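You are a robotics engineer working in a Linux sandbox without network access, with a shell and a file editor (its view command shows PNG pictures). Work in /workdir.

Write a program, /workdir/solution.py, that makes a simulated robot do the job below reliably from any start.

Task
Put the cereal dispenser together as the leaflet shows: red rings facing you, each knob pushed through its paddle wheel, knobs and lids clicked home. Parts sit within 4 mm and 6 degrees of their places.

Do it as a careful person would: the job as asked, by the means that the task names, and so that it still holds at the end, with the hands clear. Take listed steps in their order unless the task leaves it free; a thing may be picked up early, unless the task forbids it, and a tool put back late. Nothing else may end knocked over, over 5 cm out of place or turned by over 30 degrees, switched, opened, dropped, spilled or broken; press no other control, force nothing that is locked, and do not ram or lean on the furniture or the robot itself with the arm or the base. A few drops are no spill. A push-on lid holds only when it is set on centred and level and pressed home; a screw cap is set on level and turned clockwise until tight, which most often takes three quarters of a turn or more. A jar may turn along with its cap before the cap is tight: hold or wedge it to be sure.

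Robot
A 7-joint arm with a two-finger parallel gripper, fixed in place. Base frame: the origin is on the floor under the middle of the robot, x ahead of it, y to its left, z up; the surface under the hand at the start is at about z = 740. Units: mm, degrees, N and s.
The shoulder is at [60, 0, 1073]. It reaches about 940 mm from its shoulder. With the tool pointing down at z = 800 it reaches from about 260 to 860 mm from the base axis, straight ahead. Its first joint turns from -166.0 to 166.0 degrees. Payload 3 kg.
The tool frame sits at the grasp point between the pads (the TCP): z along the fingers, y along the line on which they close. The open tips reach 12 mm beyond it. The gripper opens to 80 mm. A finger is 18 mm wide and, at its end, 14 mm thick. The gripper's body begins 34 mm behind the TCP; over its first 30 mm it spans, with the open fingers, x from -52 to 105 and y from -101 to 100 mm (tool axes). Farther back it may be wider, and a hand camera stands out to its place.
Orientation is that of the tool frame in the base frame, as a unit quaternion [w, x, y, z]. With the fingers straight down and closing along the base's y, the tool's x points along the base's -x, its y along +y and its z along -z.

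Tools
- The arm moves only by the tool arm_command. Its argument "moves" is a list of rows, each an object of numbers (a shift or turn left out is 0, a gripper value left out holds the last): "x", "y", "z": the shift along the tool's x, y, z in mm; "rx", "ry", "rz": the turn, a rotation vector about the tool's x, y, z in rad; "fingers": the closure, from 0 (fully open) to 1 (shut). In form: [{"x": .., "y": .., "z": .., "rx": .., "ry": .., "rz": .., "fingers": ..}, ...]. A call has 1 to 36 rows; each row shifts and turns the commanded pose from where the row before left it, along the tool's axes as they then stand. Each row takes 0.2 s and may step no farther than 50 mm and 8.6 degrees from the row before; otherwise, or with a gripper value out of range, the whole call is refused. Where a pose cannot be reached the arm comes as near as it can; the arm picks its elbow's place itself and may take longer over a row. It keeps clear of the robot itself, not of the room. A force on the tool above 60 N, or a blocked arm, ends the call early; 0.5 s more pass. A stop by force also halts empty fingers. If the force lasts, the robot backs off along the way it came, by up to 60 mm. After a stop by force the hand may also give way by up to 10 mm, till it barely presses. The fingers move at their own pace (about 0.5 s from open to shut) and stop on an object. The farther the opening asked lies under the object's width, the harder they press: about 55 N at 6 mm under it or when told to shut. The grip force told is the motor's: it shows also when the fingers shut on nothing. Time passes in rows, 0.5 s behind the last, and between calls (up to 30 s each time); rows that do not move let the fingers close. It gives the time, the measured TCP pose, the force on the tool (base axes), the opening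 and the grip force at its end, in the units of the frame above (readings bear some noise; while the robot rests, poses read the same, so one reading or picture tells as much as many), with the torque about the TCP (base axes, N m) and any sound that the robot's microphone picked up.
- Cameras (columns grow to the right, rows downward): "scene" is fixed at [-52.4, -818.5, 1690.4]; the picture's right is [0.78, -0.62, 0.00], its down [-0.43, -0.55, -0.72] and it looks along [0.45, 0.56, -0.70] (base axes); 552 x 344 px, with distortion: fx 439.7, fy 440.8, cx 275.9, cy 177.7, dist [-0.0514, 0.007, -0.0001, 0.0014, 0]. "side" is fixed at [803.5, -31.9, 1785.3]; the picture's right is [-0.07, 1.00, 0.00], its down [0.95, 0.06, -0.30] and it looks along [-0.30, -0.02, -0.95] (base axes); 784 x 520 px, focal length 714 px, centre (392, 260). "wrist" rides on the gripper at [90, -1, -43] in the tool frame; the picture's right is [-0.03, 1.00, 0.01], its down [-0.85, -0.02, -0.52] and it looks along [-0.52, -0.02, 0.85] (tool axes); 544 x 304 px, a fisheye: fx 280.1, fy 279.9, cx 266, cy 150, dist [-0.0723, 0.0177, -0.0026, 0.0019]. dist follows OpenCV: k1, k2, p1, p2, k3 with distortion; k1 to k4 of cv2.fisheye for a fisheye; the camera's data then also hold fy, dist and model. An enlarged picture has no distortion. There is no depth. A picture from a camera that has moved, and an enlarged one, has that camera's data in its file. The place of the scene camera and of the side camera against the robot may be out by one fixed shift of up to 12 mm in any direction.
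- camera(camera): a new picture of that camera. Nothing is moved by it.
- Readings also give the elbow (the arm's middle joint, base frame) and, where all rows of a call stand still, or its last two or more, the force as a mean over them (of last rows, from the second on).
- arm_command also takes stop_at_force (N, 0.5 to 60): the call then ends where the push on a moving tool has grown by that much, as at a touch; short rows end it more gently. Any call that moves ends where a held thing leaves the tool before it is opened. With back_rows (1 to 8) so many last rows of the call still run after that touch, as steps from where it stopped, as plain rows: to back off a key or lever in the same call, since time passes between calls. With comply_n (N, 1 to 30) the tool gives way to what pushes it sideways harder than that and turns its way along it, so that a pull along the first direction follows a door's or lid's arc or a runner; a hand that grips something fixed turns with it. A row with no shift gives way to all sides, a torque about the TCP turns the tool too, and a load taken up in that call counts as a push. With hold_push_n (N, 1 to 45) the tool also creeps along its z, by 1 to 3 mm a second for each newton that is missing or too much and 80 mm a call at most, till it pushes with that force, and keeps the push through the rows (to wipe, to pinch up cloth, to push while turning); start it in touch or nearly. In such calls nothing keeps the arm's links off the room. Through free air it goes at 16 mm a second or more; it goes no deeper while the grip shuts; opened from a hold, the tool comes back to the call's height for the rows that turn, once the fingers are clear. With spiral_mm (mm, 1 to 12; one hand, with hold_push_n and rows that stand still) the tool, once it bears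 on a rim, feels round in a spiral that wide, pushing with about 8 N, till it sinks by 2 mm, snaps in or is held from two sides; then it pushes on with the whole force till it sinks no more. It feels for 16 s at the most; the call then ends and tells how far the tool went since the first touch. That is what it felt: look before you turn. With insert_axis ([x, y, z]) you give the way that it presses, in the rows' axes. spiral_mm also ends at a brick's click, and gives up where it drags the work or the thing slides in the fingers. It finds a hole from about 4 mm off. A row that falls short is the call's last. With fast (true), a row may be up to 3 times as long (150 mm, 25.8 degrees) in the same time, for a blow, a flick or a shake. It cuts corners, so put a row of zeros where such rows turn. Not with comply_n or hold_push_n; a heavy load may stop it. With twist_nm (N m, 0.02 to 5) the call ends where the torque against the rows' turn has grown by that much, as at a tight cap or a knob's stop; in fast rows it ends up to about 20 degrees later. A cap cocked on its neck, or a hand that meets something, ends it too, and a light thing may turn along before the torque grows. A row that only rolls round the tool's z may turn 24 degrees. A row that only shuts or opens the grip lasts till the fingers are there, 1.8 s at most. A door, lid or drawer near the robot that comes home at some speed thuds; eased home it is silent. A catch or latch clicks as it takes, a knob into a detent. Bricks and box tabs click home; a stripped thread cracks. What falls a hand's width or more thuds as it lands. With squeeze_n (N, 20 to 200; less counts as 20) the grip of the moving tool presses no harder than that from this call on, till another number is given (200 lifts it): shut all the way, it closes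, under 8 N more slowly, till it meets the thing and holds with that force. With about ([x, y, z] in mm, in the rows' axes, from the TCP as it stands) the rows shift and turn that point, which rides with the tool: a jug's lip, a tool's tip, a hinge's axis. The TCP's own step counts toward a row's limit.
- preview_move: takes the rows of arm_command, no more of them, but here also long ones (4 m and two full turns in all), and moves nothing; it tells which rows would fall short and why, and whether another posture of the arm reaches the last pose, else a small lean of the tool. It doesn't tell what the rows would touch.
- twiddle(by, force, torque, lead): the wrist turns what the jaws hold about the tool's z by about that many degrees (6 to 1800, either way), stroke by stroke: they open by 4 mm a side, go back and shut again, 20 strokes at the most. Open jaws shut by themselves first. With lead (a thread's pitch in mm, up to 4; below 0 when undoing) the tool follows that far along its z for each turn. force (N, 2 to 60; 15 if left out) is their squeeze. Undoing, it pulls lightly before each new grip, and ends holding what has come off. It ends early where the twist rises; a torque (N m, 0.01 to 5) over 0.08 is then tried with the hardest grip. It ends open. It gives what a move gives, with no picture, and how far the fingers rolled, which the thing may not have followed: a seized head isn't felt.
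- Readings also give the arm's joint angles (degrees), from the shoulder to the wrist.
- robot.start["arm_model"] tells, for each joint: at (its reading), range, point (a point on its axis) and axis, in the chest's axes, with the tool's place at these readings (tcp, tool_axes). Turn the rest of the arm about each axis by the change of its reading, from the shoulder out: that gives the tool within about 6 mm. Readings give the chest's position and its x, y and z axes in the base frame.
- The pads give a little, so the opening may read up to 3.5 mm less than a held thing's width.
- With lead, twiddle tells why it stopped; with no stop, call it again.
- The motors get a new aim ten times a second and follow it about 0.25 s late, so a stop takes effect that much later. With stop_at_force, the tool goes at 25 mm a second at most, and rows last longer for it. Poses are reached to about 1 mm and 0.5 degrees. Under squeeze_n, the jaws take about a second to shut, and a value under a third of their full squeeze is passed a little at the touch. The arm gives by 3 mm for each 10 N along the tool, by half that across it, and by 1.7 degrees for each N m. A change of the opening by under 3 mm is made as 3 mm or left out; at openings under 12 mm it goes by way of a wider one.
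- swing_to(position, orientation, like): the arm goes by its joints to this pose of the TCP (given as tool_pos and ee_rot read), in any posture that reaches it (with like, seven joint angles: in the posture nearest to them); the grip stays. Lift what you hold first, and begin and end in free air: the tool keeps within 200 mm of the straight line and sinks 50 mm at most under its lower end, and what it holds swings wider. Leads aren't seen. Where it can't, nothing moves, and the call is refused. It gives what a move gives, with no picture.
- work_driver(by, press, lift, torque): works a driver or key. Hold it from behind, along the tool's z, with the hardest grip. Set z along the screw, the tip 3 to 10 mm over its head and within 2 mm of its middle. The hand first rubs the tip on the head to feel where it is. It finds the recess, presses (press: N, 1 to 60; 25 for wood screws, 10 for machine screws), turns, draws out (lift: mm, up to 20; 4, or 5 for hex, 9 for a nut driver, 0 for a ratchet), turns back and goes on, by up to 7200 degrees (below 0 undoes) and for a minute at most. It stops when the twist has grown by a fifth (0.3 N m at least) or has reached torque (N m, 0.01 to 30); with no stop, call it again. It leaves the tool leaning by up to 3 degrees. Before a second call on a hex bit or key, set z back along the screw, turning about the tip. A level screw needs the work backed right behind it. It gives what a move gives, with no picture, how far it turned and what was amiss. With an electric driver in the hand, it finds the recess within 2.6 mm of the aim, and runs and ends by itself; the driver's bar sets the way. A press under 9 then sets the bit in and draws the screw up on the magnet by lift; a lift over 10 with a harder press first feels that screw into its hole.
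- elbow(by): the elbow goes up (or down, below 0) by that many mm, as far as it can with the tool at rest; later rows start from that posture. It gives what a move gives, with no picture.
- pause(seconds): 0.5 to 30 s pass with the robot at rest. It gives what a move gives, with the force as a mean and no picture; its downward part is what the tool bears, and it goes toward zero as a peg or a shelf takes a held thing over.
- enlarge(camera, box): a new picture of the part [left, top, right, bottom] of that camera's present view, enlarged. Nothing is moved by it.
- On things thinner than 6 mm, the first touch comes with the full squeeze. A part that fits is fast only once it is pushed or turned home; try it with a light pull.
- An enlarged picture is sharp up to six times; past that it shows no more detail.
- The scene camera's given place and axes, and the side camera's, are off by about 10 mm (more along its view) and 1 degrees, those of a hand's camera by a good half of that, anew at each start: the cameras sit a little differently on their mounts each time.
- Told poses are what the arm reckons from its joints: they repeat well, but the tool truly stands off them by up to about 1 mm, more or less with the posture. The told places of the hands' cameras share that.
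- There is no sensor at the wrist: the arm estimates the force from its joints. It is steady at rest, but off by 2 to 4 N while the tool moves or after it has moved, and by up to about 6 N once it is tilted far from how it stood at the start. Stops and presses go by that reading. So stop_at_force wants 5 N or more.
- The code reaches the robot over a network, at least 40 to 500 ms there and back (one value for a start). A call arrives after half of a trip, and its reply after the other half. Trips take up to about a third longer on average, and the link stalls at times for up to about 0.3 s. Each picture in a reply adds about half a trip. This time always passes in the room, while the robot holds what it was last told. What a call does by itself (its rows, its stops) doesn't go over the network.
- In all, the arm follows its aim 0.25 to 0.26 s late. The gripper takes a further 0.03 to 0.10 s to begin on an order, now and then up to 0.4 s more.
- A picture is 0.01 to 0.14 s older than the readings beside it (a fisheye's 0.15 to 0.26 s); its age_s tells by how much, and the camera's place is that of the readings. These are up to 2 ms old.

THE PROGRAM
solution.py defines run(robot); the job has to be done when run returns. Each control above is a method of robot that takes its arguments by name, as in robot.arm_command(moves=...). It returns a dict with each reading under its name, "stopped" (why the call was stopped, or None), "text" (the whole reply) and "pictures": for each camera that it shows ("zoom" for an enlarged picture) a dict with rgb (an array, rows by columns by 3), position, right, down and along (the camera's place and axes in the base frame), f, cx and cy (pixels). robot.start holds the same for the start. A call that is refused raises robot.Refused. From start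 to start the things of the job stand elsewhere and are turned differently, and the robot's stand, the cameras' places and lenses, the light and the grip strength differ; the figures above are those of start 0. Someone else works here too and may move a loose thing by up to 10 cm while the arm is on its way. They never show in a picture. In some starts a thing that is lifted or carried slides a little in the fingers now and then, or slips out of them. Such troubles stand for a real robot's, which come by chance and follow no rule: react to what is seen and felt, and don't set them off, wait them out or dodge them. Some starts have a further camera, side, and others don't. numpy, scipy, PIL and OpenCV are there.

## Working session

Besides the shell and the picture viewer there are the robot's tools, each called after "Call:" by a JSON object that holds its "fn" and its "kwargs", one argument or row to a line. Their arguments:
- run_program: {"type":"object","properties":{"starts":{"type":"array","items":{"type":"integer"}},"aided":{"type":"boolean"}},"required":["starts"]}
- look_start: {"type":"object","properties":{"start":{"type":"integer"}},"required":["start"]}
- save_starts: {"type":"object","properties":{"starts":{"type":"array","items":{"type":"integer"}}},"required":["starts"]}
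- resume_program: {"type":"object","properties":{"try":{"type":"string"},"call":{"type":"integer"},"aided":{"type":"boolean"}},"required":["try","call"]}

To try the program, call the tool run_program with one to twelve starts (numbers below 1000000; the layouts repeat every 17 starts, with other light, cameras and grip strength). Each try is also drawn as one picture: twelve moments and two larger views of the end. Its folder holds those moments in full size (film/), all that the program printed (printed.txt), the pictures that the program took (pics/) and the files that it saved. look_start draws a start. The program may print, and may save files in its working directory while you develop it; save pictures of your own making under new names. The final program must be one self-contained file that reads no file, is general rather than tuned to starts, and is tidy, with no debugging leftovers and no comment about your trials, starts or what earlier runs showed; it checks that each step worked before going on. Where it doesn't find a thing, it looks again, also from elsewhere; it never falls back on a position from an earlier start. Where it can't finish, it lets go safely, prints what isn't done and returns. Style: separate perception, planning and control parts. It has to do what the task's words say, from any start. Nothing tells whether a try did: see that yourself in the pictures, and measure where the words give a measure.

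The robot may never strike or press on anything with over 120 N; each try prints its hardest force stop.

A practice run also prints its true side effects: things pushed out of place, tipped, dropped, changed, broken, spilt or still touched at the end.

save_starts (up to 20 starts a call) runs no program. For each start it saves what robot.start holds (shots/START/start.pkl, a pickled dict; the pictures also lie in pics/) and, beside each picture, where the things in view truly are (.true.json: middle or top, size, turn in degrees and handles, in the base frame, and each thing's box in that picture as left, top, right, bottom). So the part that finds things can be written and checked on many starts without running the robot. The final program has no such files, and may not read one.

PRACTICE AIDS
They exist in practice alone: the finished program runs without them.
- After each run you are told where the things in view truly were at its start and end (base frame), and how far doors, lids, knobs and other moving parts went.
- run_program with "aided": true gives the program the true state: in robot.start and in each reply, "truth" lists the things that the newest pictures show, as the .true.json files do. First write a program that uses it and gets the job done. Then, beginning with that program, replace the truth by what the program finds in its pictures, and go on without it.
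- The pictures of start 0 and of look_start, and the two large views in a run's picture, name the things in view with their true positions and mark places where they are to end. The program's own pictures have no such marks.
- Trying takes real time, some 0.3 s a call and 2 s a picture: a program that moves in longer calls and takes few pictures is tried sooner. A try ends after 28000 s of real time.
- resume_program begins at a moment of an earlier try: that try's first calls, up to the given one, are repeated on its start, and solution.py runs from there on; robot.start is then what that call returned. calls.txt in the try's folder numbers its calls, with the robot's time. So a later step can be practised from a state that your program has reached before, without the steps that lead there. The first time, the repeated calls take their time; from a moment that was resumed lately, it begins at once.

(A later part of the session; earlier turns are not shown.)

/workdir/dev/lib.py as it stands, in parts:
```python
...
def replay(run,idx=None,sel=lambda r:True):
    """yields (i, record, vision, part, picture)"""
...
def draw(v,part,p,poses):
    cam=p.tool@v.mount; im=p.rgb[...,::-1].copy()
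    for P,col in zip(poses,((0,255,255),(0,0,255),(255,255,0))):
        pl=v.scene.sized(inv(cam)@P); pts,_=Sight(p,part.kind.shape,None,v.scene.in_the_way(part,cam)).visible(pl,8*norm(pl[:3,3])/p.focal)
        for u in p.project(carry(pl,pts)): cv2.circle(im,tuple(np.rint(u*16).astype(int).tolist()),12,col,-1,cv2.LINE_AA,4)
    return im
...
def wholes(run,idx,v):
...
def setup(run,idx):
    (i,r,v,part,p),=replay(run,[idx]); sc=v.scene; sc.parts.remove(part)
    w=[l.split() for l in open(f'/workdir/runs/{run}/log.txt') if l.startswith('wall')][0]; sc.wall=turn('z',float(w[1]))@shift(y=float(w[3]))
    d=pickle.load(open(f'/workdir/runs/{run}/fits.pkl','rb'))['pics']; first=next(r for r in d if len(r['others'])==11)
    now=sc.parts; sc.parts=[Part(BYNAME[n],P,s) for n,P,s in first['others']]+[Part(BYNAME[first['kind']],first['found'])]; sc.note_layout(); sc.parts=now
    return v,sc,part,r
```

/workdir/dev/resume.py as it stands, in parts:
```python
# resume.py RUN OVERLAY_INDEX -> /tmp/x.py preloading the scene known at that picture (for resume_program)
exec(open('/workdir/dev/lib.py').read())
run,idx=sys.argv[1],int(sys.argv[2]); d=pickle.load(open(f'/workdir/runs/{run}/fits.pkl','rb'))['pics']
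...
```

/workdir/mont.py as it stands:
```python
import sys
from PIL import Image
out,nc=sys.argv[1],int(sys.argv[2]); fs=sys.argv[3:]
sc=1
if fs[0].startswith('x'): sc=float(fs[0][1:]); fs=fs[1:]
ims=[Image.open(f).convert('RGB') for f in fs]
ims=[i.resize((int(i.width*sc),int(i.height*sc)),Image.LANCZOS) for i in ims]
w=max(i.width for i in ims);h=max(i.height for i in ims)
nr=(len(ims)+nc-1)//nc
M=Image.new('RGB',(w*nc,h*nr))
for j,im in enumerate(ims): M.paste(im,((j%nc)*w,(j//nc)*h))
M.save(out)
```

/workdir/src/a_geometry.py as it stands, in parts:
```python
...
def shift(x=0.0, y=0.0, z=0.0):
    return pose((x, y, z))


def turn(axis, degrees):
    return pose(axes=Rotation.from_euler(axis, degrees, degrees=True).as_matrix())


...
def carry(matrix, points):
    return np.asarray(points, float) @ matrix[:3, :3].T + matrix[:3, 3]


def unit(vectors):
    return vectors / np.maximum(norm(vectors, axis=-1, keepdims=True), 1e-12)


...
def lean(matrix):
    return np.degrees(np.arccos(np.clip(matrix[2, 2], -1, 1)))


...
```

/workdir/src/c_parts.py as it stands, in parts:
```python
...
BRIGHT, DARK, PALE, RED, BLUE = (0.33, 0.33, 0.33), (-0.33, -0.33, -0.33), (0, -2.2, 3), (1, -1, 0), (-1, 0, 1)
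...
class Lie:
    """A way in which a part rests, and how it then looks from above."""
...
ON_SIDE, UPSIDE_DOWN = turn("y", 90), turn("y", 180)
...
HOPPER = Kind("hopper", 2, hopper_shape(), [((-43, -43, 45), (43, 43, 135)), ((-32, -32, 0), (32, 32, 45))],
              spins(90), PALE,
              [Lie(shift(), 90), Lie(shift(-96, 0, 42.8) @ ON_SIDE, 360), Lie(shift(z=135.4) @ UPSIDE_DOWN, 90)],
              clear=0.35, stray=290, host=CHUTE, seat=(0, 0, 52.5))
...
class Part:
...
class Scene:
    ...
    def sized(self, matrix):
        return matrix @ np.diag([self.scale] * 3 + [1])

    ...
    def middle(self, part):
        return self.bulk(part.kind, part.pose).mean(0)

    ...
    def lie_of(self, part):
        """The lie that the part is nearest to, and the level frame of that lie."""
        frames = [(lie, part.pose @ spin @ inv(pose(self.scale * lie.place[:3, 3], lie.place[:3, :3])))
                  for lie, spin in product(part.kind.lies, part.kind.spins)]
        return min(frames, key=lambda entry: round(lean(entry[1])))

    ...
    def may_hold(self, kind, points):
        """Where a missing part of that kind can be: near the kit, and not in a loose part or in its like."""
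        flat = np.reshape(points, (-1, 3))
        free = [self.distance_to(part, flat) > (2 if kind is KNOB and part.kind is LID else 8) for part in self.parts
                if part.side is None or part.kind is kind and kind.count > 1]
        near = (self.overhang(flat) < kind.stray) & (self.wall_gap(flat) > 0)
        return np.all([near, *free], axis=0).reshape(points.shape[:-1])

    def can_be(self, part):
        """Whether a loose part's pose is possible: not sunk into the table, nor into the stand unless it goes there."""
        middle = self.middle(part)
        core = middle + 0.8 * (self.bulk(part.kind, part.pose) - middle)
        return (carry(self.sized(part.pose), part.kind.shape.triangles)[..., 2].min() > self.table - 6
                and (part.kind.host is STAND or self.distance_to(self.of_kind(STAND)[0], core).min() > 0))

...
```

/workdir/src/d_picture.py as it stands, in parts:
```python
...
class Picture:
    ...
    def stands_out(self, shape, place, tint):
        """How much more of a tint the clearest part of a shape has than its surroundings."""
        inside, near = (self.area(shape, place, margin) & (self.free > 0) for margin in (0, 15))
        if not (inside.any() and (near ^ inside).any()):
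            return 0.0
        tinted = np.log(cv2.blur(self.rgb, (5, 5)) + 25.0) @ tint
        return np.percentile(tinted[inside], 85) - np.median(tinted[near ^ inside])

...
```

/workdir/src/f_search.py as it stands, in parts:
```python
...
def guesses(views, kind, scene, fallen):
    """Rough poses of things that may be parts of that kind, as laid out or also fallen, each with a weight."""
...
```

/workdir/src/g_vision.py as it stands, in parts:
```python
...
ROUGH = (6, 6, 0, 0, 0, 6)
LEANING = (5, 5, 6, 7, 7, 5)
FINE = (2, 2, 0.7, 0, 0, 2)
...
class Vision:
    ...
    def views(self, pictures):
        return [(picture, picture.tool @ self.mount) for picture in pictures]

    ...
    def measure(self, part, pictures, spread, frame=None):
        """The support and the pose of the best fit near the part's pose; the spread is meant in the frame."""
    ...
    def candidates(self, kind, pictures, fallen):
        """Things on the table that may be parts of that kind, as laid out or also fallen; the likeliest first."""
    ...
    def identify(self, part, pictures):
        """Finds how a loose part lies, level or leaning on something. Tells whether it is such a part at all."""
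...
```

View /workdir/runs/073_start243/film.png

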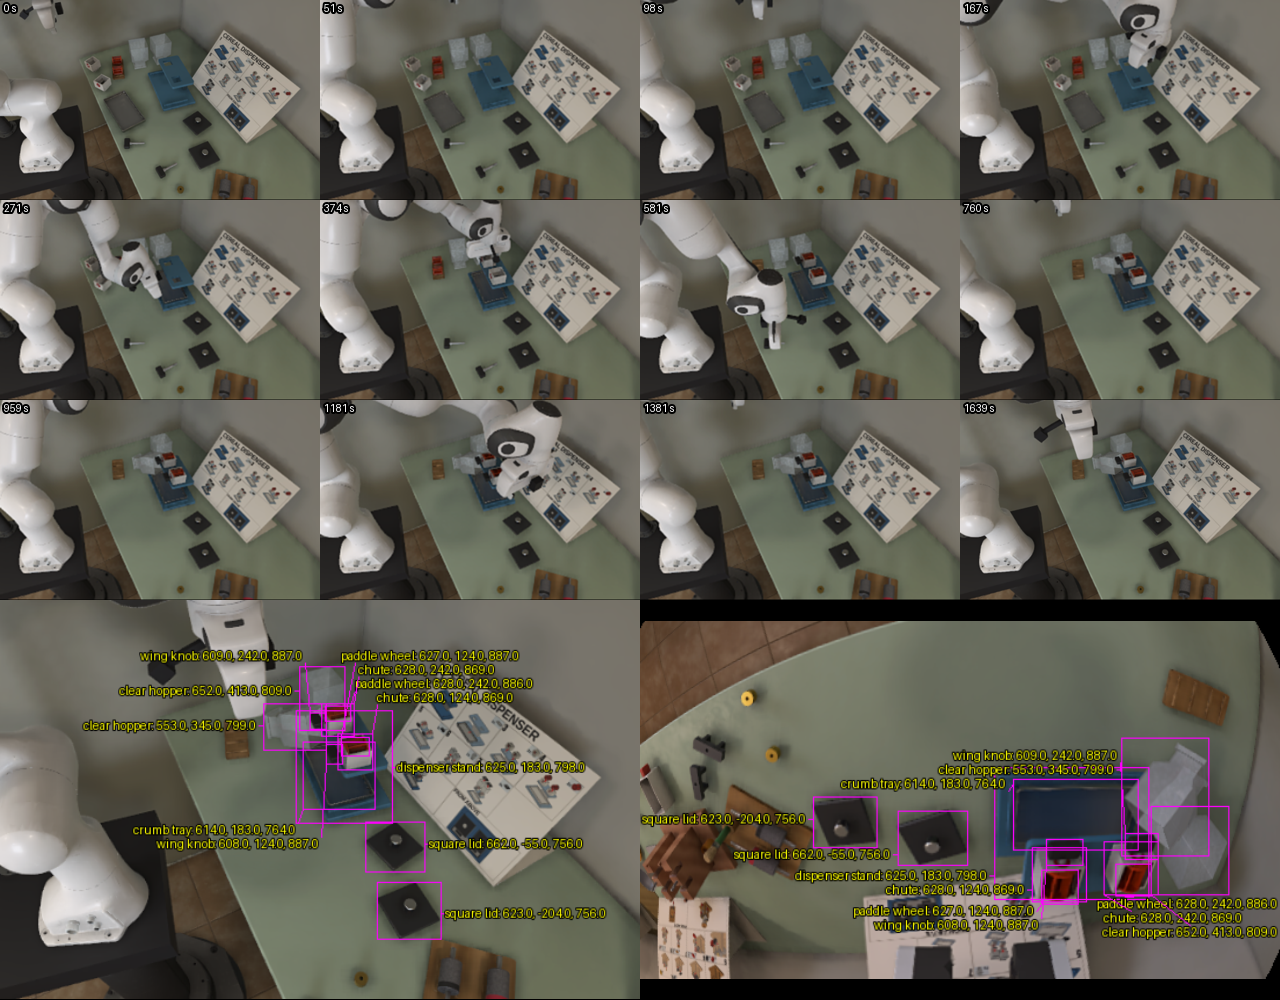

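```bash
cd /workdir && cat src/f_search.py src/g_vision.py
```

```text
CELL = 3.0  # the size of a pixel in a plan of the table


def slopes_of(image, signed):
    """An image's slopes as complex numbers; unsigned ones have their angle doubled, so that opposites agree."""
    slopes = (cv2.Sobel(image, -1, 1, 0) + 1j * cv2.Sobel(image, -1, 0, 1)) / 8
    return slopes if signed else slopes ** 2 / (np.abs(slopes) + 1e-9)


def channels(numbers):
    return np.dstack([numbers.real, numbers.imag]).astype(np.float32)


def plan_edges(views, kind, grid):
    """The directions of the edges in the kind's tint that the views agree on, over a level grid of points."""
    total, weights = 0, 1e-9
    for picture, camera in views:
        points = carry(inv(camera), grid)
        slopes = slopes_of(picture.tones(picture.project(points), 0.7) @ (kind.tint or BRIGHT), kind.tint)
        steepness = np.abs(unit(grid - camera[:3, 3])[..., 2])
        weight = cv2.erode(picture.shows(points).astype(np.uint8), np.ones((3, 3))) * steepness ** 6
        total = total + weight * slopes / np.hypot(np.abs(slopes), 0.04)
        weights = weights + weight
    return channels(total / weights)


def plan_template(kind, lie, scale, yaw):
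    """The directions of the edges in the plan of a part that lies that way."""
    half = int(scale * max(np.hypot(middle + x, y) for middle, x, y, _ in lie.plan) / CELL) + 4
    image = np.zeros((2 * half + 1,) * 2)
    for middle, half_x, half_y, sign in lie.plan:
        corners = carry(turn("z", yaw) @ shift(middle), oblong(half_x, half_y, 0))[:, :2] * scale / CELL + half
        image += sign * cv2.fillConvexPoly(np.zeros_like(image), np.rint(corners * 16).astype(np.int32), 1, shift=4)
    slopes = slopes_of(cv2.GaussianBlur(image, (0, 0), 0.6 + half / 40), kind.tint)
    return channels(slopes / np.abs(slopes).sum())


def plan_matches(views, kind, lie, scene, count):
    """The poses on the table at which the lie's plan matches the views best, each with its score."""
    xs, ys = np.arange(120, 1080, CELL), np.arange(-660, 840, CELL)
    grid = np.stack(np.meshgrid(xs, ys, scene.table + scene.scale * lie.plan_height), -1)[:, :, 0]
    edges = plan_edges(views, kind, grid)
    yaws = np.arange(0, lie.symmetry, 6.0)
    templates = [plan_template(kind, lie, scene.scale, yaw) for yaw in yaws]
    scores = np.array([sum(cv2.filter2D(edges[..., axis], -1, template[..., axis], borderType=cv2.BORDER_CONSTANT)
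                           for axis in (0, 1)) for template in templates])
    best, matches = scores.max(0) * scene.may_hold(kind, grid), []
    for _ in range(count):
        row, column = np.unravel_index(best.argmax(), best.shape)
        matches.append((best[row, column], scene.laid(lie, grid[row, column], yaws[scores[:, row, column].argmax()])))
        cv2.circle(best, (int(column), int(row)), 7, -1, -1)
    return matches


def outline_contrast(picture, shape, place, offsets, grain):
    """How clear the edges under a shape's outline are, for each shift of its pose in the camera's frame."""
    points, directions = shape.outline(inv(place)[:3, 3], 3 * grain)
    points, along = carry(place, points), unit(directions @ place[:3, :3].T)
    moved = points + offsets[:, None]
    blur = np.ceil(0.3 * grain * picture.focal / norm(place[:3, 3]))

    def contrast(way):
        one, other = (picture.tones(picture.project(moved + side * way), blur) for side in (grain, -grain))
        return np.sum((one - other) ** 2, axis=-1)

    across = contrast(unit(np.cross(points, along)))
    return np.mean(picture.shows(moved) * across / (across + 4 * contrast(along) + 0.004), axis=1)


def outline_matches(views, kind, lies, scene, spot):
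    """The poses about a spot, in these lies, at which the kind's outline matches the views, the best first."""
    grain = np.ptp(kind.bulk, axis=0).max() / 22
    offsets = 1.5 * grain * np.array(list(product(range(-8, 9), range(-8, 9), [0])))
    views = sorted(views, key=lambda view: -unit(carry(inv(view[1]), spot))[2])[:3]
    rated = []
    for lie in lies:
        for yaw in range(0, lie.symmetry, 10):
            place = scene.laid(lie, spot, yaw)
            scores = sum(outline_contrast(picture, kind.shape, scene.sized(inv(camera) @ place),
                                          offsets @ camera[:3, :3], grain) for picture, camera in views)
            rated.append((scores.max(), scene.laid(lie, spot + offsets[scores.argmax()], yaw)))
    return [place for _, place in sorted(rated, key=itemgetter(0), reverse=True)]


def guesses(views, kind, scene, fallen):
    """Rough poses of things that may be parts of that kind, as laid out or also fallen, each with a weight."""
    lies = kind.lies if fallen else kind.lies[:1]
    if not lies[0].plan:
        tiles = np.array(list(product(range(250, 1100, 140), range(-600, 850, 140), [scene.table + 70])))
        for spot in tiles[(scene.overhang(tiles) < (kind.stray if fallen else 200)) & (scene.wall_gap(tiles) > -30)]:
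            yield 1.0, outline_matches(views, kind, lies, scene, spot)[0]
        return
    for lid in scene.of_kind(LID, [None]) if fallen and kind is KNOB else ():  # on a lid, a knob shows no plan
        yield 0.5, outline_matches(views, kind, lies, scene, scene.middle(lid))[0]
    for lie in lies:
        for score, place in plan_matches(views, kind, lie, scene, 5 if lies[1:] else 8):
            middle = scene.middle(Part(kind, place))
            yield score, outline_matches(views, kind, lies, scene, middle)[0] if fallen else place


def table_end(views, middle):
    """A frame on the table's left end, with y pointing off the table: the clearest long line left of the middle."""
    offsets, rated = np.arange(330, 900, CELL), []
    for yaw in np.arange(-30, 30.1, 0.75):
        grid = carry(upright(middle, yaw), np.stack(np.meshgrid(np.linspace(-260, 200, 40), offsets, 0), -1)[:, :, 0])
        scores = 0
        for picture, camera in views:
            points = carry(inv(camera), grid)
            tones, shown = picture.tones(picture.project(points), 0.7), picture.shows(points)
            steps = (tones[4:] - tones[:-4]) * (shown[4:] & shown[:-4])[..., None]
            scores = scores + norm(np.median(steps, axis=1), axis=1)
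        rated.append((scores.max(), upright(middle, yaw) @ shift(y=offsets[2 + scores.argmax()])))
    return max(rated, key=itemgetter(0))[1]


# How far a fit may move a part: along x, y, z and about x, y, z.
ROUGH = (6, 6, 0, 0, 0, 6)
LEANING = (5, 5, 6, 7, 7, 5)
FINE = (2, 2, 0.7, 0, 0, 2)
SEATED = (2, 2, 3, 2, 2, 2)
GRIPPED = (3, 0.6, 3, 0.7, 4, 0.7)  # in the tool's frame: a part slides and swivels between the pads
TWIRLED = (3, 0.6, 3, 2, 4, 6)  # a lid also spins about its round handle


class Vision:
    """Takes pictures with the wrist camera and lays the parts' shapes on them."""

    def __init__(self, robot, arm, scene):
        self.robot, self.arm, self.scene = robot, arm, scene
        self.whole = Picture(robot.start["pictures"]["wrist"])
        self.told_mount = inv(arm.pose) @ self.whole.told
        self.mount = self.told_mount  # the camera's pose in the tool's frame

    def snap(self, points=None, mask_fingers=True):
        """A whole picture, or one that is enlarged about some points."""
        self.arm.rest()
        if points is None:
            picture = Picture(self.robot.camera(camera="wrist")["pictures"]["wrist"])
        else:
            box = self.whole.box_about(carry(inv(self.arm.pose @ self.mount), points))
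            picture = Picture(self.robot.enlarge(camera="wrist", box=box)["pictures"]["zoom"], self.whole)
        picture.tool = picture.told @ inv(self.told_mount)
        picture.fingers = finger_places(self.arm.opening)
        for place in picture.fingers if mask_fingers else []:
            picture.cover(FINGER_BULK, inv(self.mount) @ place)
        return picture

    def snap_part(self, part, wider=1.0):
        self.arm.rest()
        if self.scene.held:
            self.scene.held.pose = self.arm.pose @ self.scene.in_hand
        middle = self.scene.middle(part)
        return self.snap(middle + wider * (self.scene.bulk(part.kind, part.pose) - middle))

    def snap_fingers(self):
        tips = [carry(self.arm.pose @ place, FINGER.triangles[:, 0]) for place in finger_places(self.arm.opening)]
        return self.snap(np.concatenate(tips), mask_fingers=False)

    def views(self, pictures):
        return [(picture, picture.tool @ self.mount) for picture in pictures]

    def calibrate(self, stand, pictures, of_fingers):
        """Finds the camera's place on the hand together with the stand's pose, its front, and the kit's size."""
        def improve(state, pictures, of_fingers, share):
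            _, place, scale, mount = state

            def of_stand(tool, values):
                return inv(tool @ mount @ nudge(values[5:])) @ place @ upright(values[:3], values[3]) @ np.diag(
                    [scale + values[4]] * 3 + [1])

            def of_finger(finger, values):
                return inv(mount @ nudge(values[5:])) @ finger

            sights = [Sight(picture, STAND.shape, partial(of_stand, picture.tool), []) for picture in pictures]
            sights += [Sight(picture, FINGER, partial(of_finger, finger), [])
                       for picture in of_fingers for finger in picture.fingers]
            values, support = fit(sights, share * np.array([6, 6, 5, 2, 0.04, 4, 4, 5, 0.5, 0.5, 0.5]))
            return support, place @ upright(values[:3], values[3]), scale + values[4], mount @ nudge(values[5:])

        close = [picture for picture in pictures if picture.whole]
        states = [(0, stand.pose @ turn("z", yaw), self.scene.scale, self.mount) for yaw in (0, 180)]
        for _ in range(3):
            states = [improve(state, close, [], 1.0) for state in states]
        state = max(states, key=itemgetter(0))
        for fingers in ([], of_fingers):
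            state = improve(state, pictures, fingers, 0.4)
        if state[0] > STAND.clear:
            _, stand.pose, self.scene.scale, self.mount = state
            self.scene.table = stand.pose[2, 3]
        return state[0] > STAND.clear

    def measure(self, part, pictures, spread, frame=None):
        """The support and the pose of the best fit near the part's pose; the spread is meant in the frame."""
        frame = pose(self.scene.middle(part)) if frame is None else frame

        def place(seen_frame, member, values):
            return seen_frame @ nudge(values) @ self.scene.sized(inv(frame) @ member.pose)

        sights = [Sight(picture, member.kind.shape, partial(place, inv(camera) @ frame, member),
                        self.scene.in_the_way(member, camera))
                  for (picture, camera), member in product(self.views(pictures), self.scene.group(part))]
        values, support = fit(sights, spread)
        return support, frame @ nudge(values) @ inv(frame) @ part.pose

    def track(self, part, spread):
        """Looks at a part and corrects its pose. Tells whether it is there."""
        support, found = self.measure(part, [self.snap_part(part)], spread)
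        faint = part.side or not part.kind.tint  # the hand shades a fitted part, and a mirror's edges may fade
        seen = support > part.kind.clear * (0.7 if faint else 1)
        if seen:
            self.scene.move(part, found)
        return seen

    def share_in_view(self, part, place, pictures):
        """How much of the part's outline, at that pose, the best of the pictures shows."""
        return max(Sight(picture, part.kind.shape, None, self.scene.in_the_way(part, camera)).share_in_view(
            self.scene.sized(inv(camera) @ place)) for picture, camera in self.views(pictures))

    def track_held(self):
        """Looks how the held part sits in the fingers, between which it may have slid. Tells whether it saw that."""
        def merit(fitted):
            """A fit counts for less if it rests on fewer edges, or is shifted across the pads, which leave no play."""
            support, place = fitted
            across = abs((inv(picture.tool) @ place @ inv(scene.in_hand))[1, 3])
            lost = in_view / max(self.share_in_view(part, place, [picture]), 0.01)
            return support / max(1, lost / 1.15) - 0.25 * max(0, across - 0.7)

        scene, part = self.scene, self.scene.held
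        picture, fits, spread = self.snap_part(part), [], TWIRLED if part.kind is LID else GRIPPED
        in_view = self.share_in_view(part, part.pose, [picture])
        support, found = self.measure(part, [picture], np.multiply(GRIPPED, (0.3, 1, 0.3, 1, 0.2, 1)), picture.tool)
        for slide, swivel in product((0, 5, 10, 15), (0, -9, 9)):
            part.pose = shift(z=-slide) @ picture.tool @ turn("y", swivel) @ scene.in_hand
            fits.append(self.measure(part, [picture], spread, picture.tool))
        part.pose = max(fits, key=merit)[1]
        slid = self.measure(part, [picture], spread, picture.tool)
        sunk = picture.tool[2, 3] - (slid[1] @ inv(found) @ picture.tool)[2, 3] > 2
        doubt = min(0.22, 0.05 + gap(found, slid[1])[1] / 100) if sunk else 0.22
        seen = support > 0.8 * part.kind.clear
        if merit(slid) > merit((support, found)) + doubt or not seen:
            seen, found = slid[0] > part.kind.clear, slid[1]
        if seen:
            scene.in_hand = inv(picture.tool) @ found
        part.pose = picture.tool @ scene.in_hand
        return seen

    def track_stand(self, stand):
        """Finds the stand again, with what is fitted to it, even if it was pushed aside. Tells whether it did."""
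        whole, before, fits = self.snap(), stand.pose, []
        for _, place in [(0, before), *plan_matches(self.views([whole]), STAND, STAND.lies[0], self.scene, 3)]:
            yaw = heading(before) + wrap(heading(place) - heading(before), 180)
            place = upright((*place[:2, 3], self.scene.table), yaw)
            for _ in range(2):
                self.scene.move(stand, place)
                support, place = self.measure(stand, [whole], ROUGH)
            fits.append((support - min(0.06, sum(gap(before, place)) / 200), place))
        self.scene.move(stand, max(fits, key=itemgetter(0))[1])
        if self.track(stand, (2, 2, 0, 0, 0, 1)):
            return True
        self.scene.move(stand, before)
        return False

    def is_seated(self, part):
        """Looks whether the part sits where it is meant to. Its distance from the camera is the least certain."""
        picture = self.snap_part(part)
        support, found = self.measure(part, [picture], SEATED)
        middle = self.scene.middle(part)
        offset = carry(found @ inv(part.pose), middle) - middle
        view = unit(middle - (picture.tool @ self.mount)[:3, 3])
        distance, angle = norm(offset - 0.5 * (offset @ view) * view), gap(found, part.pose)[1]
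        return support > max(part.kind.clear, 0.35) and distance < 3.5 and angle < 4.5

    def candidates(self, kind, pictures, fallen):
        """Things on the table that may be parts of that kind, as laid out or also fallen; the likeliest first."""
        scene, rated, distinct = self.scene, [], []
        for weight, place in guesses(self.views(pictures), kind, scene, fallen):
            support, place = self.measure(Part(kind, place), pictures, ROUGH)
            rated.append((weight * support * scene.can_be(Part(kind, place)), Part(kind, place)))
        for _, part in sorted(rated, key=itemgetter(0), reverse=True):
            middle = scene.middle(part)
            if scene.may_hold(kind, middle) and all(norm(middle - scene.middle(other)) > 20 for other in distinct):
                distinct.append(part)
        return distinct

    def identify(self, part, pictures):
        """Finds how a loose part lies, level or leaning on something. Tells whether it is such a part at all."""
        scene, kind, views, fits = self.scene, part.kind, self.views(pictures), []
        matches = outline_matches(views, kind, kind.lies, scene, scene.middle(part))[:4]
        if scene.middle(part)[2] > scene.table + 100:  # on the dispenser it may lie across a rim
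            matches += [shift(z=20) @ part.pose @ turn("y", tilt) for tilt in (0, 20, -20, 38, -38)]
        for guess, doubt in [(part.pose, 0.04), *((match, 0) for match in matches)]:
            part.pose = guess
            for spread, handicap in ((ROUGH, doubt), (FINE, doubt), (LEANING, 0.1), (LEANING, 0.1)):
                support, part.pose = self.measure(part, pictures, spread)
                possible = (scene.can_be(part) and self.share_in_view(part, part.pose, pictures) > 0.25
                            and not self.lacks_handle(part, views))
                fits.append((support * possible - handicap, part.pose))
        support, part.pose = max(fits, key=itemgetter(0))
        alike = {HOPPER: scene.of_kind(CHUTE, [-1, 1]), KNOB: scene.of_kind(LID)}.get(kind, [])
        blends_in = any(scene.distance_to(other, scene.bulk(kind, part.pose)).min() < 3 for other in alike)
        return support > kind.clear and (blends_in or not kind.tint or any(
            picture.stands_out(kind.shape, scene.sized(inv(camera) @ part.pose), kind.tint) > 0.17
            for picture, camera in views))

    def lacks_handle(self, part, views):
        """Whether the pose has a lid's shiny handle on top although no view shows it there."""
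        spots = carry(self.scene.sized(part.pose), [circle(6, 34), circle(34, 14)])
        tones = (np.median(picture.tones(picture.project(carry(inv(camera), spots)), 0.7) @ BRIGHT, axis=1)
                 for picture, camera in views)
        return part.kind is LID and lean(part.pose) < 90 and all(handle - plate < 0.22 for handle, plate in tones)

    def face_ring(self, chute, pictures):
        """Turns the chute's frame so that its front is the side with the red ring, or the only side not seen bare."""
        possible = {0, 90, 180, 270}
        for picture, yaw in ((picture, yaw) for picture in pictures for yaw in range(0, 360, 90)):
            face = inv(picture.tool @ self.mount) @ self.scene.sized(chute.pose @ turn("z", yaw)) @ RING
            points = carry(face, [circle(8, 0), circle(8, 0) + (-17, 17, 0)])
            if unit(face[:3, 2]) @ unit(face[:3, 3]) < -0.12 and picture.shows(points).all():
                ring, wall = np.median(picture.tones(picture.project(points), 0.7) @ RED, axis=1)
                if ring - wall > 0.2:
                    possible = {yaw}
                    break
                possible.discard(yaw)
        if len(possible) == 1:
            chute.pose = chute.pose @ turn("z", *possible)
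        return len(possible) == 1
```

```bash
cd /workdir && cat dev/lib.py; grep -n "hopper sup" runs/073_start243/log.txt | sed 's/\[ *-*0\. .*\] at/at/' | cut -c1-90; ls runs/073_start243/pics | tail -70 | tr '\n' ' ' | cut -c1-900
```

```text
import glob,pickle,time,sys
for f in sorted(glob.glob('/workdir/src/*.py')): exec(compile(open(f).read(),f,'exec'))
np.set_printoptions(precision=2,suppress=True,linewidth=200)
NAMES={'dispenser stand':STAND,'crumb tray':TRAY,'chute':CHUTE,'paddle wheel':WHEEL,'wing knob':KNOB,'clear hopper':HOPPER,'square lid':LID}
def load(n): return pickle.load(open(glob.glob(f'/workdir/runs/00[89]_start{n}/log.pkl')[0],'rb'))
def true_scene(truth):
    sc=Scene(); st=[t for t in truth if t['name']=='dispenser stand'][0]
    sc.table=st['foot_top_z'][0]; sc.scale=st['size'][0]/250
    for t in truth:
        k=NAMES.get(t['name'])
        if not k: continue
        P=upright([*t['centre'][:2],sc.table+k.lies[0].place[2,3]*sc.scale],t['yaw']+90)
        if k is KNOB: P=P@shift(-29.5*sc.scale)
        sc.parts.append(Part(k,P))
    return sc
def overlay(im,sight,values,col=(0,255,255),k=1):
    p,_=sight.visible(sight.place(values),1.5)
    for u in sight.picture.project(carry(sight.place(values),p)):
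        cv2.circle(im,tuple(np.rint(((u+.5)*k-.5)*16).astype(int)),8,col,-1,cv2.LINE_AA,4)
    return im
BYNAME={k.name:k for k in KINDS}
def replay(run,idx=None,sel=lambda r:True):
    """yields (i, record, vision, part, picture)"""
    d=pickle.load(open(f'/workdir/runs/{run}/fits.pkl','rb')); whole=Picture(d['whole'])
    for i,r in enumerate(d['pics']):
        if (idx is not None and i not in idx) or not sel(r): continue
        data=dict(r['data'],rgb=cv2.imdecode(r['png'],1)); p=Picture(data,None if data.get('model')=='fisheye' else whole); p.tool=r['tool']; p.fingers=r['fingers']
        for pl in p.fingers: p.cover(FINGER_BULK,inv(r['mount'])@pl)
        v=Vision.__new__(Vision); v.mount=r['mount']; v.whole=whole; v.scene=sc=Scene(); sc.scale=r['scale']; sc.table=r['table']
        part=Part(BYNAME[r['kind']],r['pose'],0 if r['kind']=='stand' else None); sc.parts=[Part(BYNAME[n],P,s) for n,P,s in r['others']]+[part]
        yield i,r,v,part,p
def draw(v,part,p,poses):
    cam=p.tool@v.mount; im=p.rgb[...,::-1].copy()
    for P,col in zip(poses,((0,255,255),(0,0,255),(255,255,0))):
        pl=v.scene.sized(inv(cam)@P); pts,_=Sight(p,part.kind.shape,None,v.scene.in_the_way(part,cam)).visible(pl,8*norm(pl[:3,3])/p.focal)
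        for u in p.project(carry(pl,pts)): cv2.circle(im,tuple(np.rint(u*16).astype(int).tolist()),12,col,-1,cv2.LINE_AA,4)
    return im
def planner_for(sc,mount,n=0):
    v=Vision.__new__(Vision); v.mount=mount; v.scene=sc; st=pickle.load(open(f'/workdir/shots/{n}/start.pkl','rb')); v.whole=Picture(st['pictures']['wrist'])
    return Planner(st,sc,v)
def why(pl,T,g,part):
    sc=pl.scene; q=pl.kinematics.posture(T)
    if q is None: return 'noIK'
    if pl.above(T,HOVER)[0] is None: return 'noIKhover'
    m,r=pl.kinematics.forearm(q)
    sets=dict(body=(carry(T,pl.body[pl.body[:,0]>-35]),0),block=(carry(T,pl.body[pl.body[:,0]<-35]),0),cam=(carry(T,pl.camera+pl.vision.mount[:3,3]),0),arm=(m,r),fing=(np.concatenate([carry(T@p,FINGER_BULK.triangles[:,0]) for p in finger_places(g.opening)]),0))
    o=[f'{n}-{p.kind.name[-5:]}' for n,(P,r) in sets.items() for p in sc.parts if p is not part and (sc.distance_to(p,P)-r).min()<2]
    o+=[n+'-table' for n in('body','block','cam') if sets[n][0][:,2].min()<sc.table+2]
    return '+'.join(o) or 'ok'
import json
def wholes(run,idx,v):
    out=[]; st=pickle.load(open(f'/workdir/runs/{run}/fits.pkl','rb')); r=st['pics'][0]
    told_mount=inv(r['tool'])@Picture(dict(r['data'],rgb=np.zeros((9,9,3)))).told
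    for i in idx:
        f=f'/workdir/runs/{run}/pics/{i:03d}_wrist'; d=json.load(open(f+'.json')); d['rgb']=cv2.imread(f+'.png')[...,::-1]
        p=Picture(d); p.tool=p.told@inv(told_mount)
        for pl in finger_places(14): p.cover(FINGER_BULK,inv(v.mount)@pl)
        out.append(p)
    return out
def setup(run,idx):
    (i,r,v,part,p),=replay(run,[idx]); sc=v.scene; sc.parts.remove(part)
    w=[l.split() for l in open(f'/workdir/runs/{run}/log.txt') if l.startswith('wall')][0]; sc.wall=turn('z',float(w[1]))@shift(y=float(w[3]))
    d=pickle.load(open(f'/workdir/runs/{run}/fits.pkl','rb'))['pics']; first=next(r for r in d if len(r['others'])==11)
    now=sc.parts; sc.parts=[Part(BYNAME[n],P,s) for n,P,s in first['others']]+[Part(BYNAME[first['kind']],first['found'])]; sc.note_layout(); sc.parts=now
    return v,sc,part,r
23:    o1 hopper sup 0.51 at [648.1 410.9 739.2] 4.4
29:    o3 hopper sup 0.39 at [524.5 411.7 739.1] -4.2
300:    o76 hopper sup 0.49 [-0.3  0.1  0.   0.   0.  -0. ] at [524.2 411.9 739.1] -4.2
303:    o77 hopper sup 0.50 [-0.4  0.2  0.1  0.   0.   0. ] at [523.8 412.1 739.2] -4.2
319:    o80 hopper sup 0.55 at [651.4 412.5 739.3] 96.1
325:    o82 hopper sup 0.20 at [478.9 451.6 738.7] 9.5
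360:    o88 hopper sup 0.29 at [ 168.3 -175.6  783.7] 9.8
364:    o90 hopper sup 0.27 at [ 272.6 -443.6  784.1] 99.5
368:    o92 hopper sup 0.34 at [ 268.  -110.9  783.5] 99.3
372:    o94 hopper sup 0.26 at [ 601.9 -408.   783.4] 54.6
378:    o96 hopper sup 0.21 at [ 864.3 -194.7  782.3] 100.5
405:    o98 hopper sup 0.31 at [243.7 -54.5 783.7] -80.5
409:    o100 hopper sup 0.28 at [218.3 149.4 881.4] -170.5
413:    o102 hopper sup 0.26 at [ 582.4 -434.8  784. ] 54.5
419:    o104 hopper sup 0.25 at [832.3 -95.3 739. ] 10.3
423:    o106 hopper sup 0.20 at [124.9 294.8 740. ] 9.3
448:    o108 hopper sup 0.27 at [ 680.7 -295.   784.2] -124.9
452:    o110 hopper sup 0.26 at [ 294.2 -337.1  783.3] 98.6
456:    o112 hopper sup 0.36 at [253.9  -3.9 739.7] 9.7
460:    o114 hopper sup 0.30 at [249.  -26.7 783.8] -80.6
466:    o116 hopper sup 0.24 at [423.6 468.4 784. ] -98.0
478:    o119 hopper sup 0.56 at [651.4 412.5 739.2] 6.1
512:    o125 hopper sup 0.31 at [ 300.7 -311.8  783.6] 99.3
516:    o127 hopper sup 0.20 at [ 384.6 -359.1  739.1] 9.6
520:    o129 hopper sup 0.22 at [ 310.3 -138.5  881.3] -170.6
526:    o131 hopper sup 0.19 at [ 861.8 -191.5  784. ] 100.3
533:    o133 hopper sup 0.24 at [891.  178.4 784. ] -170.3
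560:    o135 hopper sup 0.30 at [ 160.5 -233.6  784. ] 9.3
564:    o137 hopper sup 0.27 at [218.1 149.4 882. ] -170.7
568:    o139 hopper sup 0.26 at [ 680.2 -295.1  783.9] -124.7
574:    o141 hopper sup 0.23 at [846.6 -95.5 739.1] 7.3
580:    o143 hopper sup 0.22 at [1106.4  -28.4  783.5] 176.4
602:    o145 hopper sup 0.26 at [ 680.3 -295.   784.2] -124.7
606:    o147 hopper sup 0.37 at [253.9  -2.9 739.2] 9.5
610:    o149 hopper sup 0.28 at [ 257.6 -115.7  785. ] -80.0
616:    o151 hopper sup 0.22 at [509.5 381.6 784. ] 171.3
622:    o153 hopper sup 0.24 at [426.8 491.7 784.2] -98.1
819_wrist.json 819_wrist.png 822_wrist.json 822_wrist.png 825_wrist.json 825_wrist.png 830_wrist.json 830_wrist.png 835_wrist.json 835_wrist.png 840_wrist.json 840_wrist.png 844_zoom.json 844_zoom.png 847_zoom.json 847_zoom.png 850_zoom.json 850_zoom.png 853_zoom.json 853_zoom.png 857_zoom.json 857_zoom.png 860_zoom.json 860_zoom.png 864_zoom.json 864_zoom.png 868_zoom.json 868_zoom.png 872_zoom.json 872_zoom.png 876_zoom.json 876_zoom.png 881_wrist.json 881_wrist.png 885_wrist.json 885_wrist.png 888_wrist.json 888_wrist.png 891_wrist.json 891_wrist.png 894_wrist.json 894_wrist.png 897_wrist.json 897_wrist.png 901_wrist.json 901_wrist.png 907_wrist.json 907_wrist.png 912_wrist.json 912_wrist.png 916_zoom.json 916_zoom.png 919_zoom.json 919_zoom.png 922_zoom.json 922_zoom.png 925_zoom.json 925_zoom.png 928_zoom.json 928_zoom.png 931_zoom.json 931_zoom.png 936_zoom.json 936_zoom.png 940_zo
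```

```bash
cd /workdir && ls runs/073_start243/pics | grep 'wrist.png' | tr '\n' ' ' | sed 's/_wrist.png//g'; cd runs/073_start243; python ../../dev/mont.py /tmp/m.png 3 x0.8 o081.jpg o082.jpg o150.jpg $(ls pics/*wrist.png | awk -F'[/_]' '$2>440 && $2<490' | head -9)
```

```text
000 005 008 012 038 041 045 049 052 056 432 466 471 476 481 485 488 491 495 501 506 545 549 554 559 563 567 570 574 579 584 624 629 633 636 639 642 645 649 654 660 700 727 732 737 741 744 747 751 756 762 805 810 815 819 822 825 830 835 840 881 885 888 891 894 897 901 907 912 
python3.13: can't open file '/workdir/runs/073_start243/../../dev/mont.py': [Errno 2] No such file or directory
```

View /tmp/m.png

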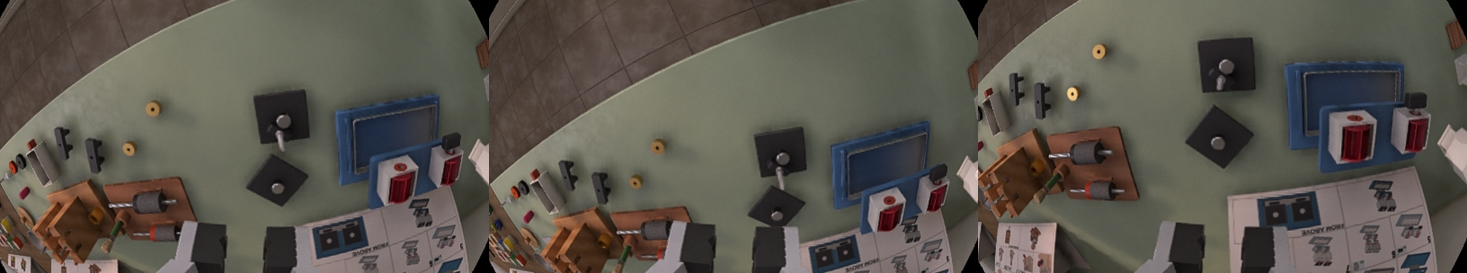

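```bash
cd /workdir/runs/073_start243; python /workdir/mont.py /tmp/m.png 3 x0.85 o081.jpg o082.jpg o150.jpg o151.jpg pics/{466,471,476,481,495,501,545,554}_wrist.png
```

```text
(no output)
```

View /tmp/m.png

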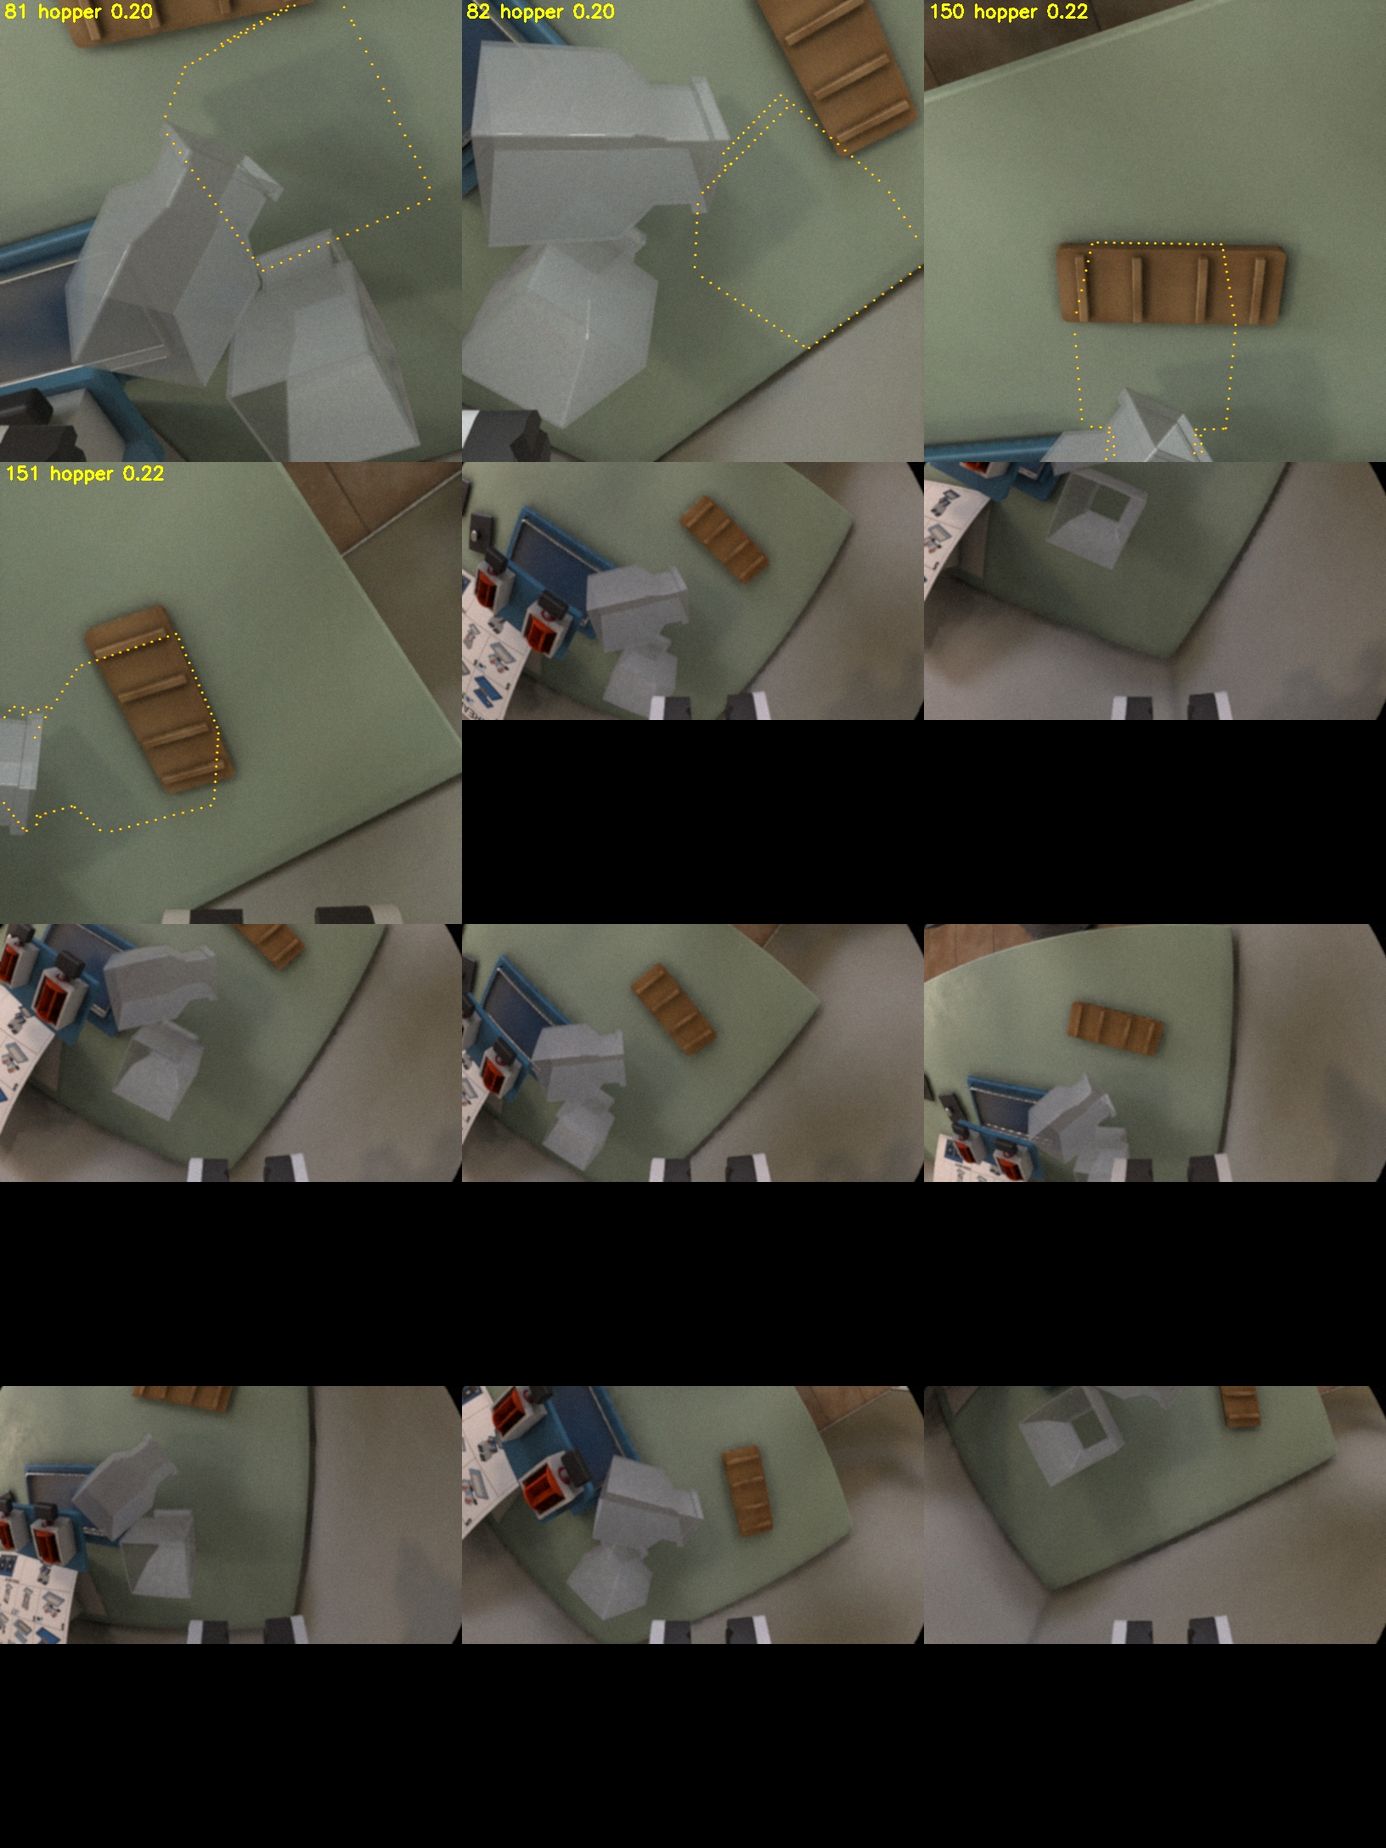

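```bash
cd /workdir && cat > /tmp/t1.py <<'E'
exec(open('/workdir/dev/lib.py').read())
run='073_start243'
v,sc,part,r=setup(run,88)
print([(p.kind.name,p.side) for p in sc.parts])
pics=wholes(run,[466,471,476,481,485,488,491,495,501,506],v)
base=list(HOPPER.lies)
for rolls in ((30,60),(45,)):
    HOPPER.lies=base+[Lie(shift(z=58.5)@turn('x',roll)@shift(-96)@ON_SIDE,360,steady=False) for roll in rolls]
    t=time.time(); c=v.candidates(HOPPER,pics,True)[:6]; print(rolls,'time',time.time()-t)
    for p in c: print(sc.middle(p),HOPPER.lies.index(sc.lie_of(p)[0]),round(v.measure(p,pics,FINE)[0],2))
    cl=[p for _,_,_,_,p in replay(run,[81,82])]
    p=min(c,key=lambda p:norm(sc.middle(p)-(553,345,799)))
    ok=v.identify(p,cl); lie,fr=sc.lie_of(p)
    print('id',ok,sc.middle(p),HOPPER.lies.index(lie),lean(fr),v.measure(p,cl,FINE)[0]); print(p.pose)
    cv2.imwrite(f'/tmp/r{rolls[0]}.png',np.hstack([draw(v,p,q,[p.pose]) for q in cl]))
    pickle.dump(p.pose,open(f'/tmp/p{rolls[0]}.pkl','wb'))
E
python /tmp/t1.py
```

```text
[('stand', 0), ('chute', -1), ('chute', 1), ('paddle wheel', 1), ('paddle wheel', -1), ('crumb tray', 0), ('wing knob', 1), ('wing knob', -1), ('hopper', None), ('lid', None), ('lid', None)]
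(30, 60) time 59.894232749938965
[ 273.67 -155.89  811.63] 2 0.36
[ 312.33 -386.25  784.04] 1 0.28
[811.17 -99.64 800.54] 4 0.25
[252.56 -25.55 784.04] 1 0.22
[ 851.92 -136.28  784.04] 1 0.21
[552.87 346.02 800.54] 4 0.21
id True [551.96 345.36 799.4 ] 1 22.141559852691085 0.45459733461166807
[[  0.01   0.76   0.65 506.9 ]
 [ -0.38   0.6   -0.7  394.45]
 [ -0.93  -0.24   0.29 778.92]
 [  0.     0.     0.     1.  ]]
(45,) time 41.77963709831238
[ 273.67 -155.89  811.63] 2 0.36
[ 312.33 -386.25  784.04] 1 0.28
[ 803.49 -101.93  800.54] 3 0.29
[252.56 -25.55 784.04] 1 0.22
[ 851.92 -136.28  784.04] 1 0.21
[229.87 136.24 784.04] 1 0.21
id False [156.23  62.6  808.78] 0 0.0 0.0
[[  1.     0.     0.   156.23]
 [  0.     1.     0.    62.6 ]
 [  0.     0.     1.   739.07]
 [  0.     0.     0.     1.  ]]
```

```bash
cd /workdir && grep -n "def stands_out" -A16 src/d_picture.py; cat > /tmp/t2.py <<'E'
exec(open('/workdir/dev/lib.py').read())
run='073_start243'
v,sc,part,r=setup(run,88)
base=list(HOPPER.lies)
HOPPER.lies=base+[Lie(shift(z=58.5)@turn('x',roll)@shift(-96)@ON_SIDE,360,steady=False) for roll in (30,60)]
for idx in ([466,471,476,481,485,488,491,495,501,506],[545,549,554,559,563,567,570,574,579,584]):
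  pics=wholes(run,idx,v); out=[]
  for w,P in guesses(v.views(pics),HOPPER,sc,True):
    s,P=v.measure(Part(HOPPER,P),pics,ROUGH); s2,P2=v.measure(Part(HOPPER,P),pics,LEANING); m=sc.middle(Part(HOPPER,P))
    vs=sorted(v.views(pics),key=lambda view:-unit(carry(inv(view[1]),m))[2])[:3]
    so=[p.stands_out(HOPPER.shape,sc.sized(inv(c)@P),PALE) for p,c in vs]
    out.append((s,m,round(s2,2),np.array(so),HOPPER.lies.index(sc.lie_of(Part(HOPPER,P))[0]),bool(sc.may_hold(HOPPER,m)),bool(sc.can_be(Part(HOPPER,P)))))
  for o in sorted(out,key=lambda o:-o[0])[:14]: print(round(o[0],2),*o[1:])
  print()
E
python /tmp/t2.py
```

```text
54:    def stands_out(self, shape, place, tint):
55-        """How much more of a tint the clearest part of a shape has than its surroundings."""
56-        inside, near = (self.area(shape, place, margin) & (self.free > 0) for margin in (0, 15))
57-        if not (inside.any() and (near ^ inside).any()):
58-            return 0.0
59-        tinted = np.log(cv2.blur(self.rgb, (5, 5)) + 25.0) @ tint
60-        return np.percentile(tinted[inside], 85) - np.median(tinted[near ^ inside])
61-
62-    def tones(self, pixels, blur):
63-        """Logarithmic colours at a grid of pixels, so that contrast does not depend on the light."""
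64-        if blur not in self._tones:
65-            smooth = cv2.GaussianBlur(self.rgb.astype(np.float32), (0, 0), blur)
66-            self._tones[blur] = np.log(smooth + 25)
67-        return cv2.remap(self._tones[blur], pixels.astype(np.float32), None, cv2.INTER_LINEAR,
68-                         borderMode=cv2.BORDER_REPLICATE)
69-
70-    def edges_across(self, pixels, normals, reach, stride, keep=6):
0.52 [651.39 412.06 808.78] 0.52 [0.64 0.63 0.63] 0 False True
0.36 [ 273.67 -155.89  811.63] 0.45 [ 0.03  0.   -0.39] 2 True True
0.28 [ 312.33 -386.25  784.04] 0.26 [-0.02 -0.63 -0.39] 1 True True
0.26 [591.31 115.35 829.49] 0.23 [0.38 0.22 0.31] 2 True False
0.24 [811.17 -99.64 800.54] 0.3 [0.61 0.   0.58] 4 True True
0.23 [252.56 -25.55 784.04] 0.26 [-0.19 -0.33  0.  ] 1 True True
0.22 [626.89 195.69 818.4 ] 0.28 [0.09 0.26 0.  ] 3 True False
0.21 [ 851.92 -136.28  784.04] 0.21 [0.6  0.   0.58] 1 True True
0.21 [552.87 346.02 800.54] 0.49 [0.47 0.44 0.3 ] 4 True True
0.21 [229.87 136.24 784.04] 0.19 [-0.4  -0.08 -0.36] 1 True True
0.21 [ 874.36 -263.47  800.54] 0.22 [0.25 0.   0.44] 4 True True
0.2 [783.06  36.84 800.54] 0.25 [ 0.5  -0.05  0.62] 4 True True
0.2 [ 620.86 -330.99  800.54] 0.19 [ 0.02  0.04 -0.07] 3 True True
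0.2 [ 423.57 -334.79  784.04] 0.22 [0.2  0.18 0.13] 1 True True

0.54 [651.4  412.22 808.78] 0.55 [0.63 0.62 0.59] 0 False True
0.34 [ 258.2  -138.44  784.04] 0.37 [0.08 0.   0.  ] 1 True True
0.28 [224.93 149.25 784.04] 0.29 [ 0.    0.17 -0.34] 1 True True
0.25 [ 652.19 -198.45  784.04] 0.24 [ 0.02 -0.1  -0.02] 1 True True
0.25 [170.24 304.5  784.04] 0.32 [ 0.09 -0.04  0.01] 1 True True
0.24 [ 326.78 -525.26  784.04] 0.29 [-0.06  0.    0.  ] 1 False True
0.23 [412.98 392.8  811.63] 0.24 [ 0.09 -0.03  0.08] 2 True True
0.22 [772.81   6.21 800.54] 0.22 [0.69 0.   0.23] 4 True True
0.22 [ 868.   -286.91  800.54] 0.26 [0.01 0.   0.36] 3 True True
0.22 [909.43  44.98 800.54] 0.24 [-0.16  0.    0.48] 3 True True
0.22 [ 450.38 -517.68  800.54] 0.22 [0.37 0.26 0.  ] 3 True True
0.21 [786.14  17.98 800.54] 0.24 [0.65 0.   0.22] 3 True True
0.21 [803.2  -78.59 800.54] 0.28 [0.61 0.   0.21] 4 True True
0.21 [553.14 346.66 800.54] 0.48 [0.46 0.43 0.25] 4 True True
```

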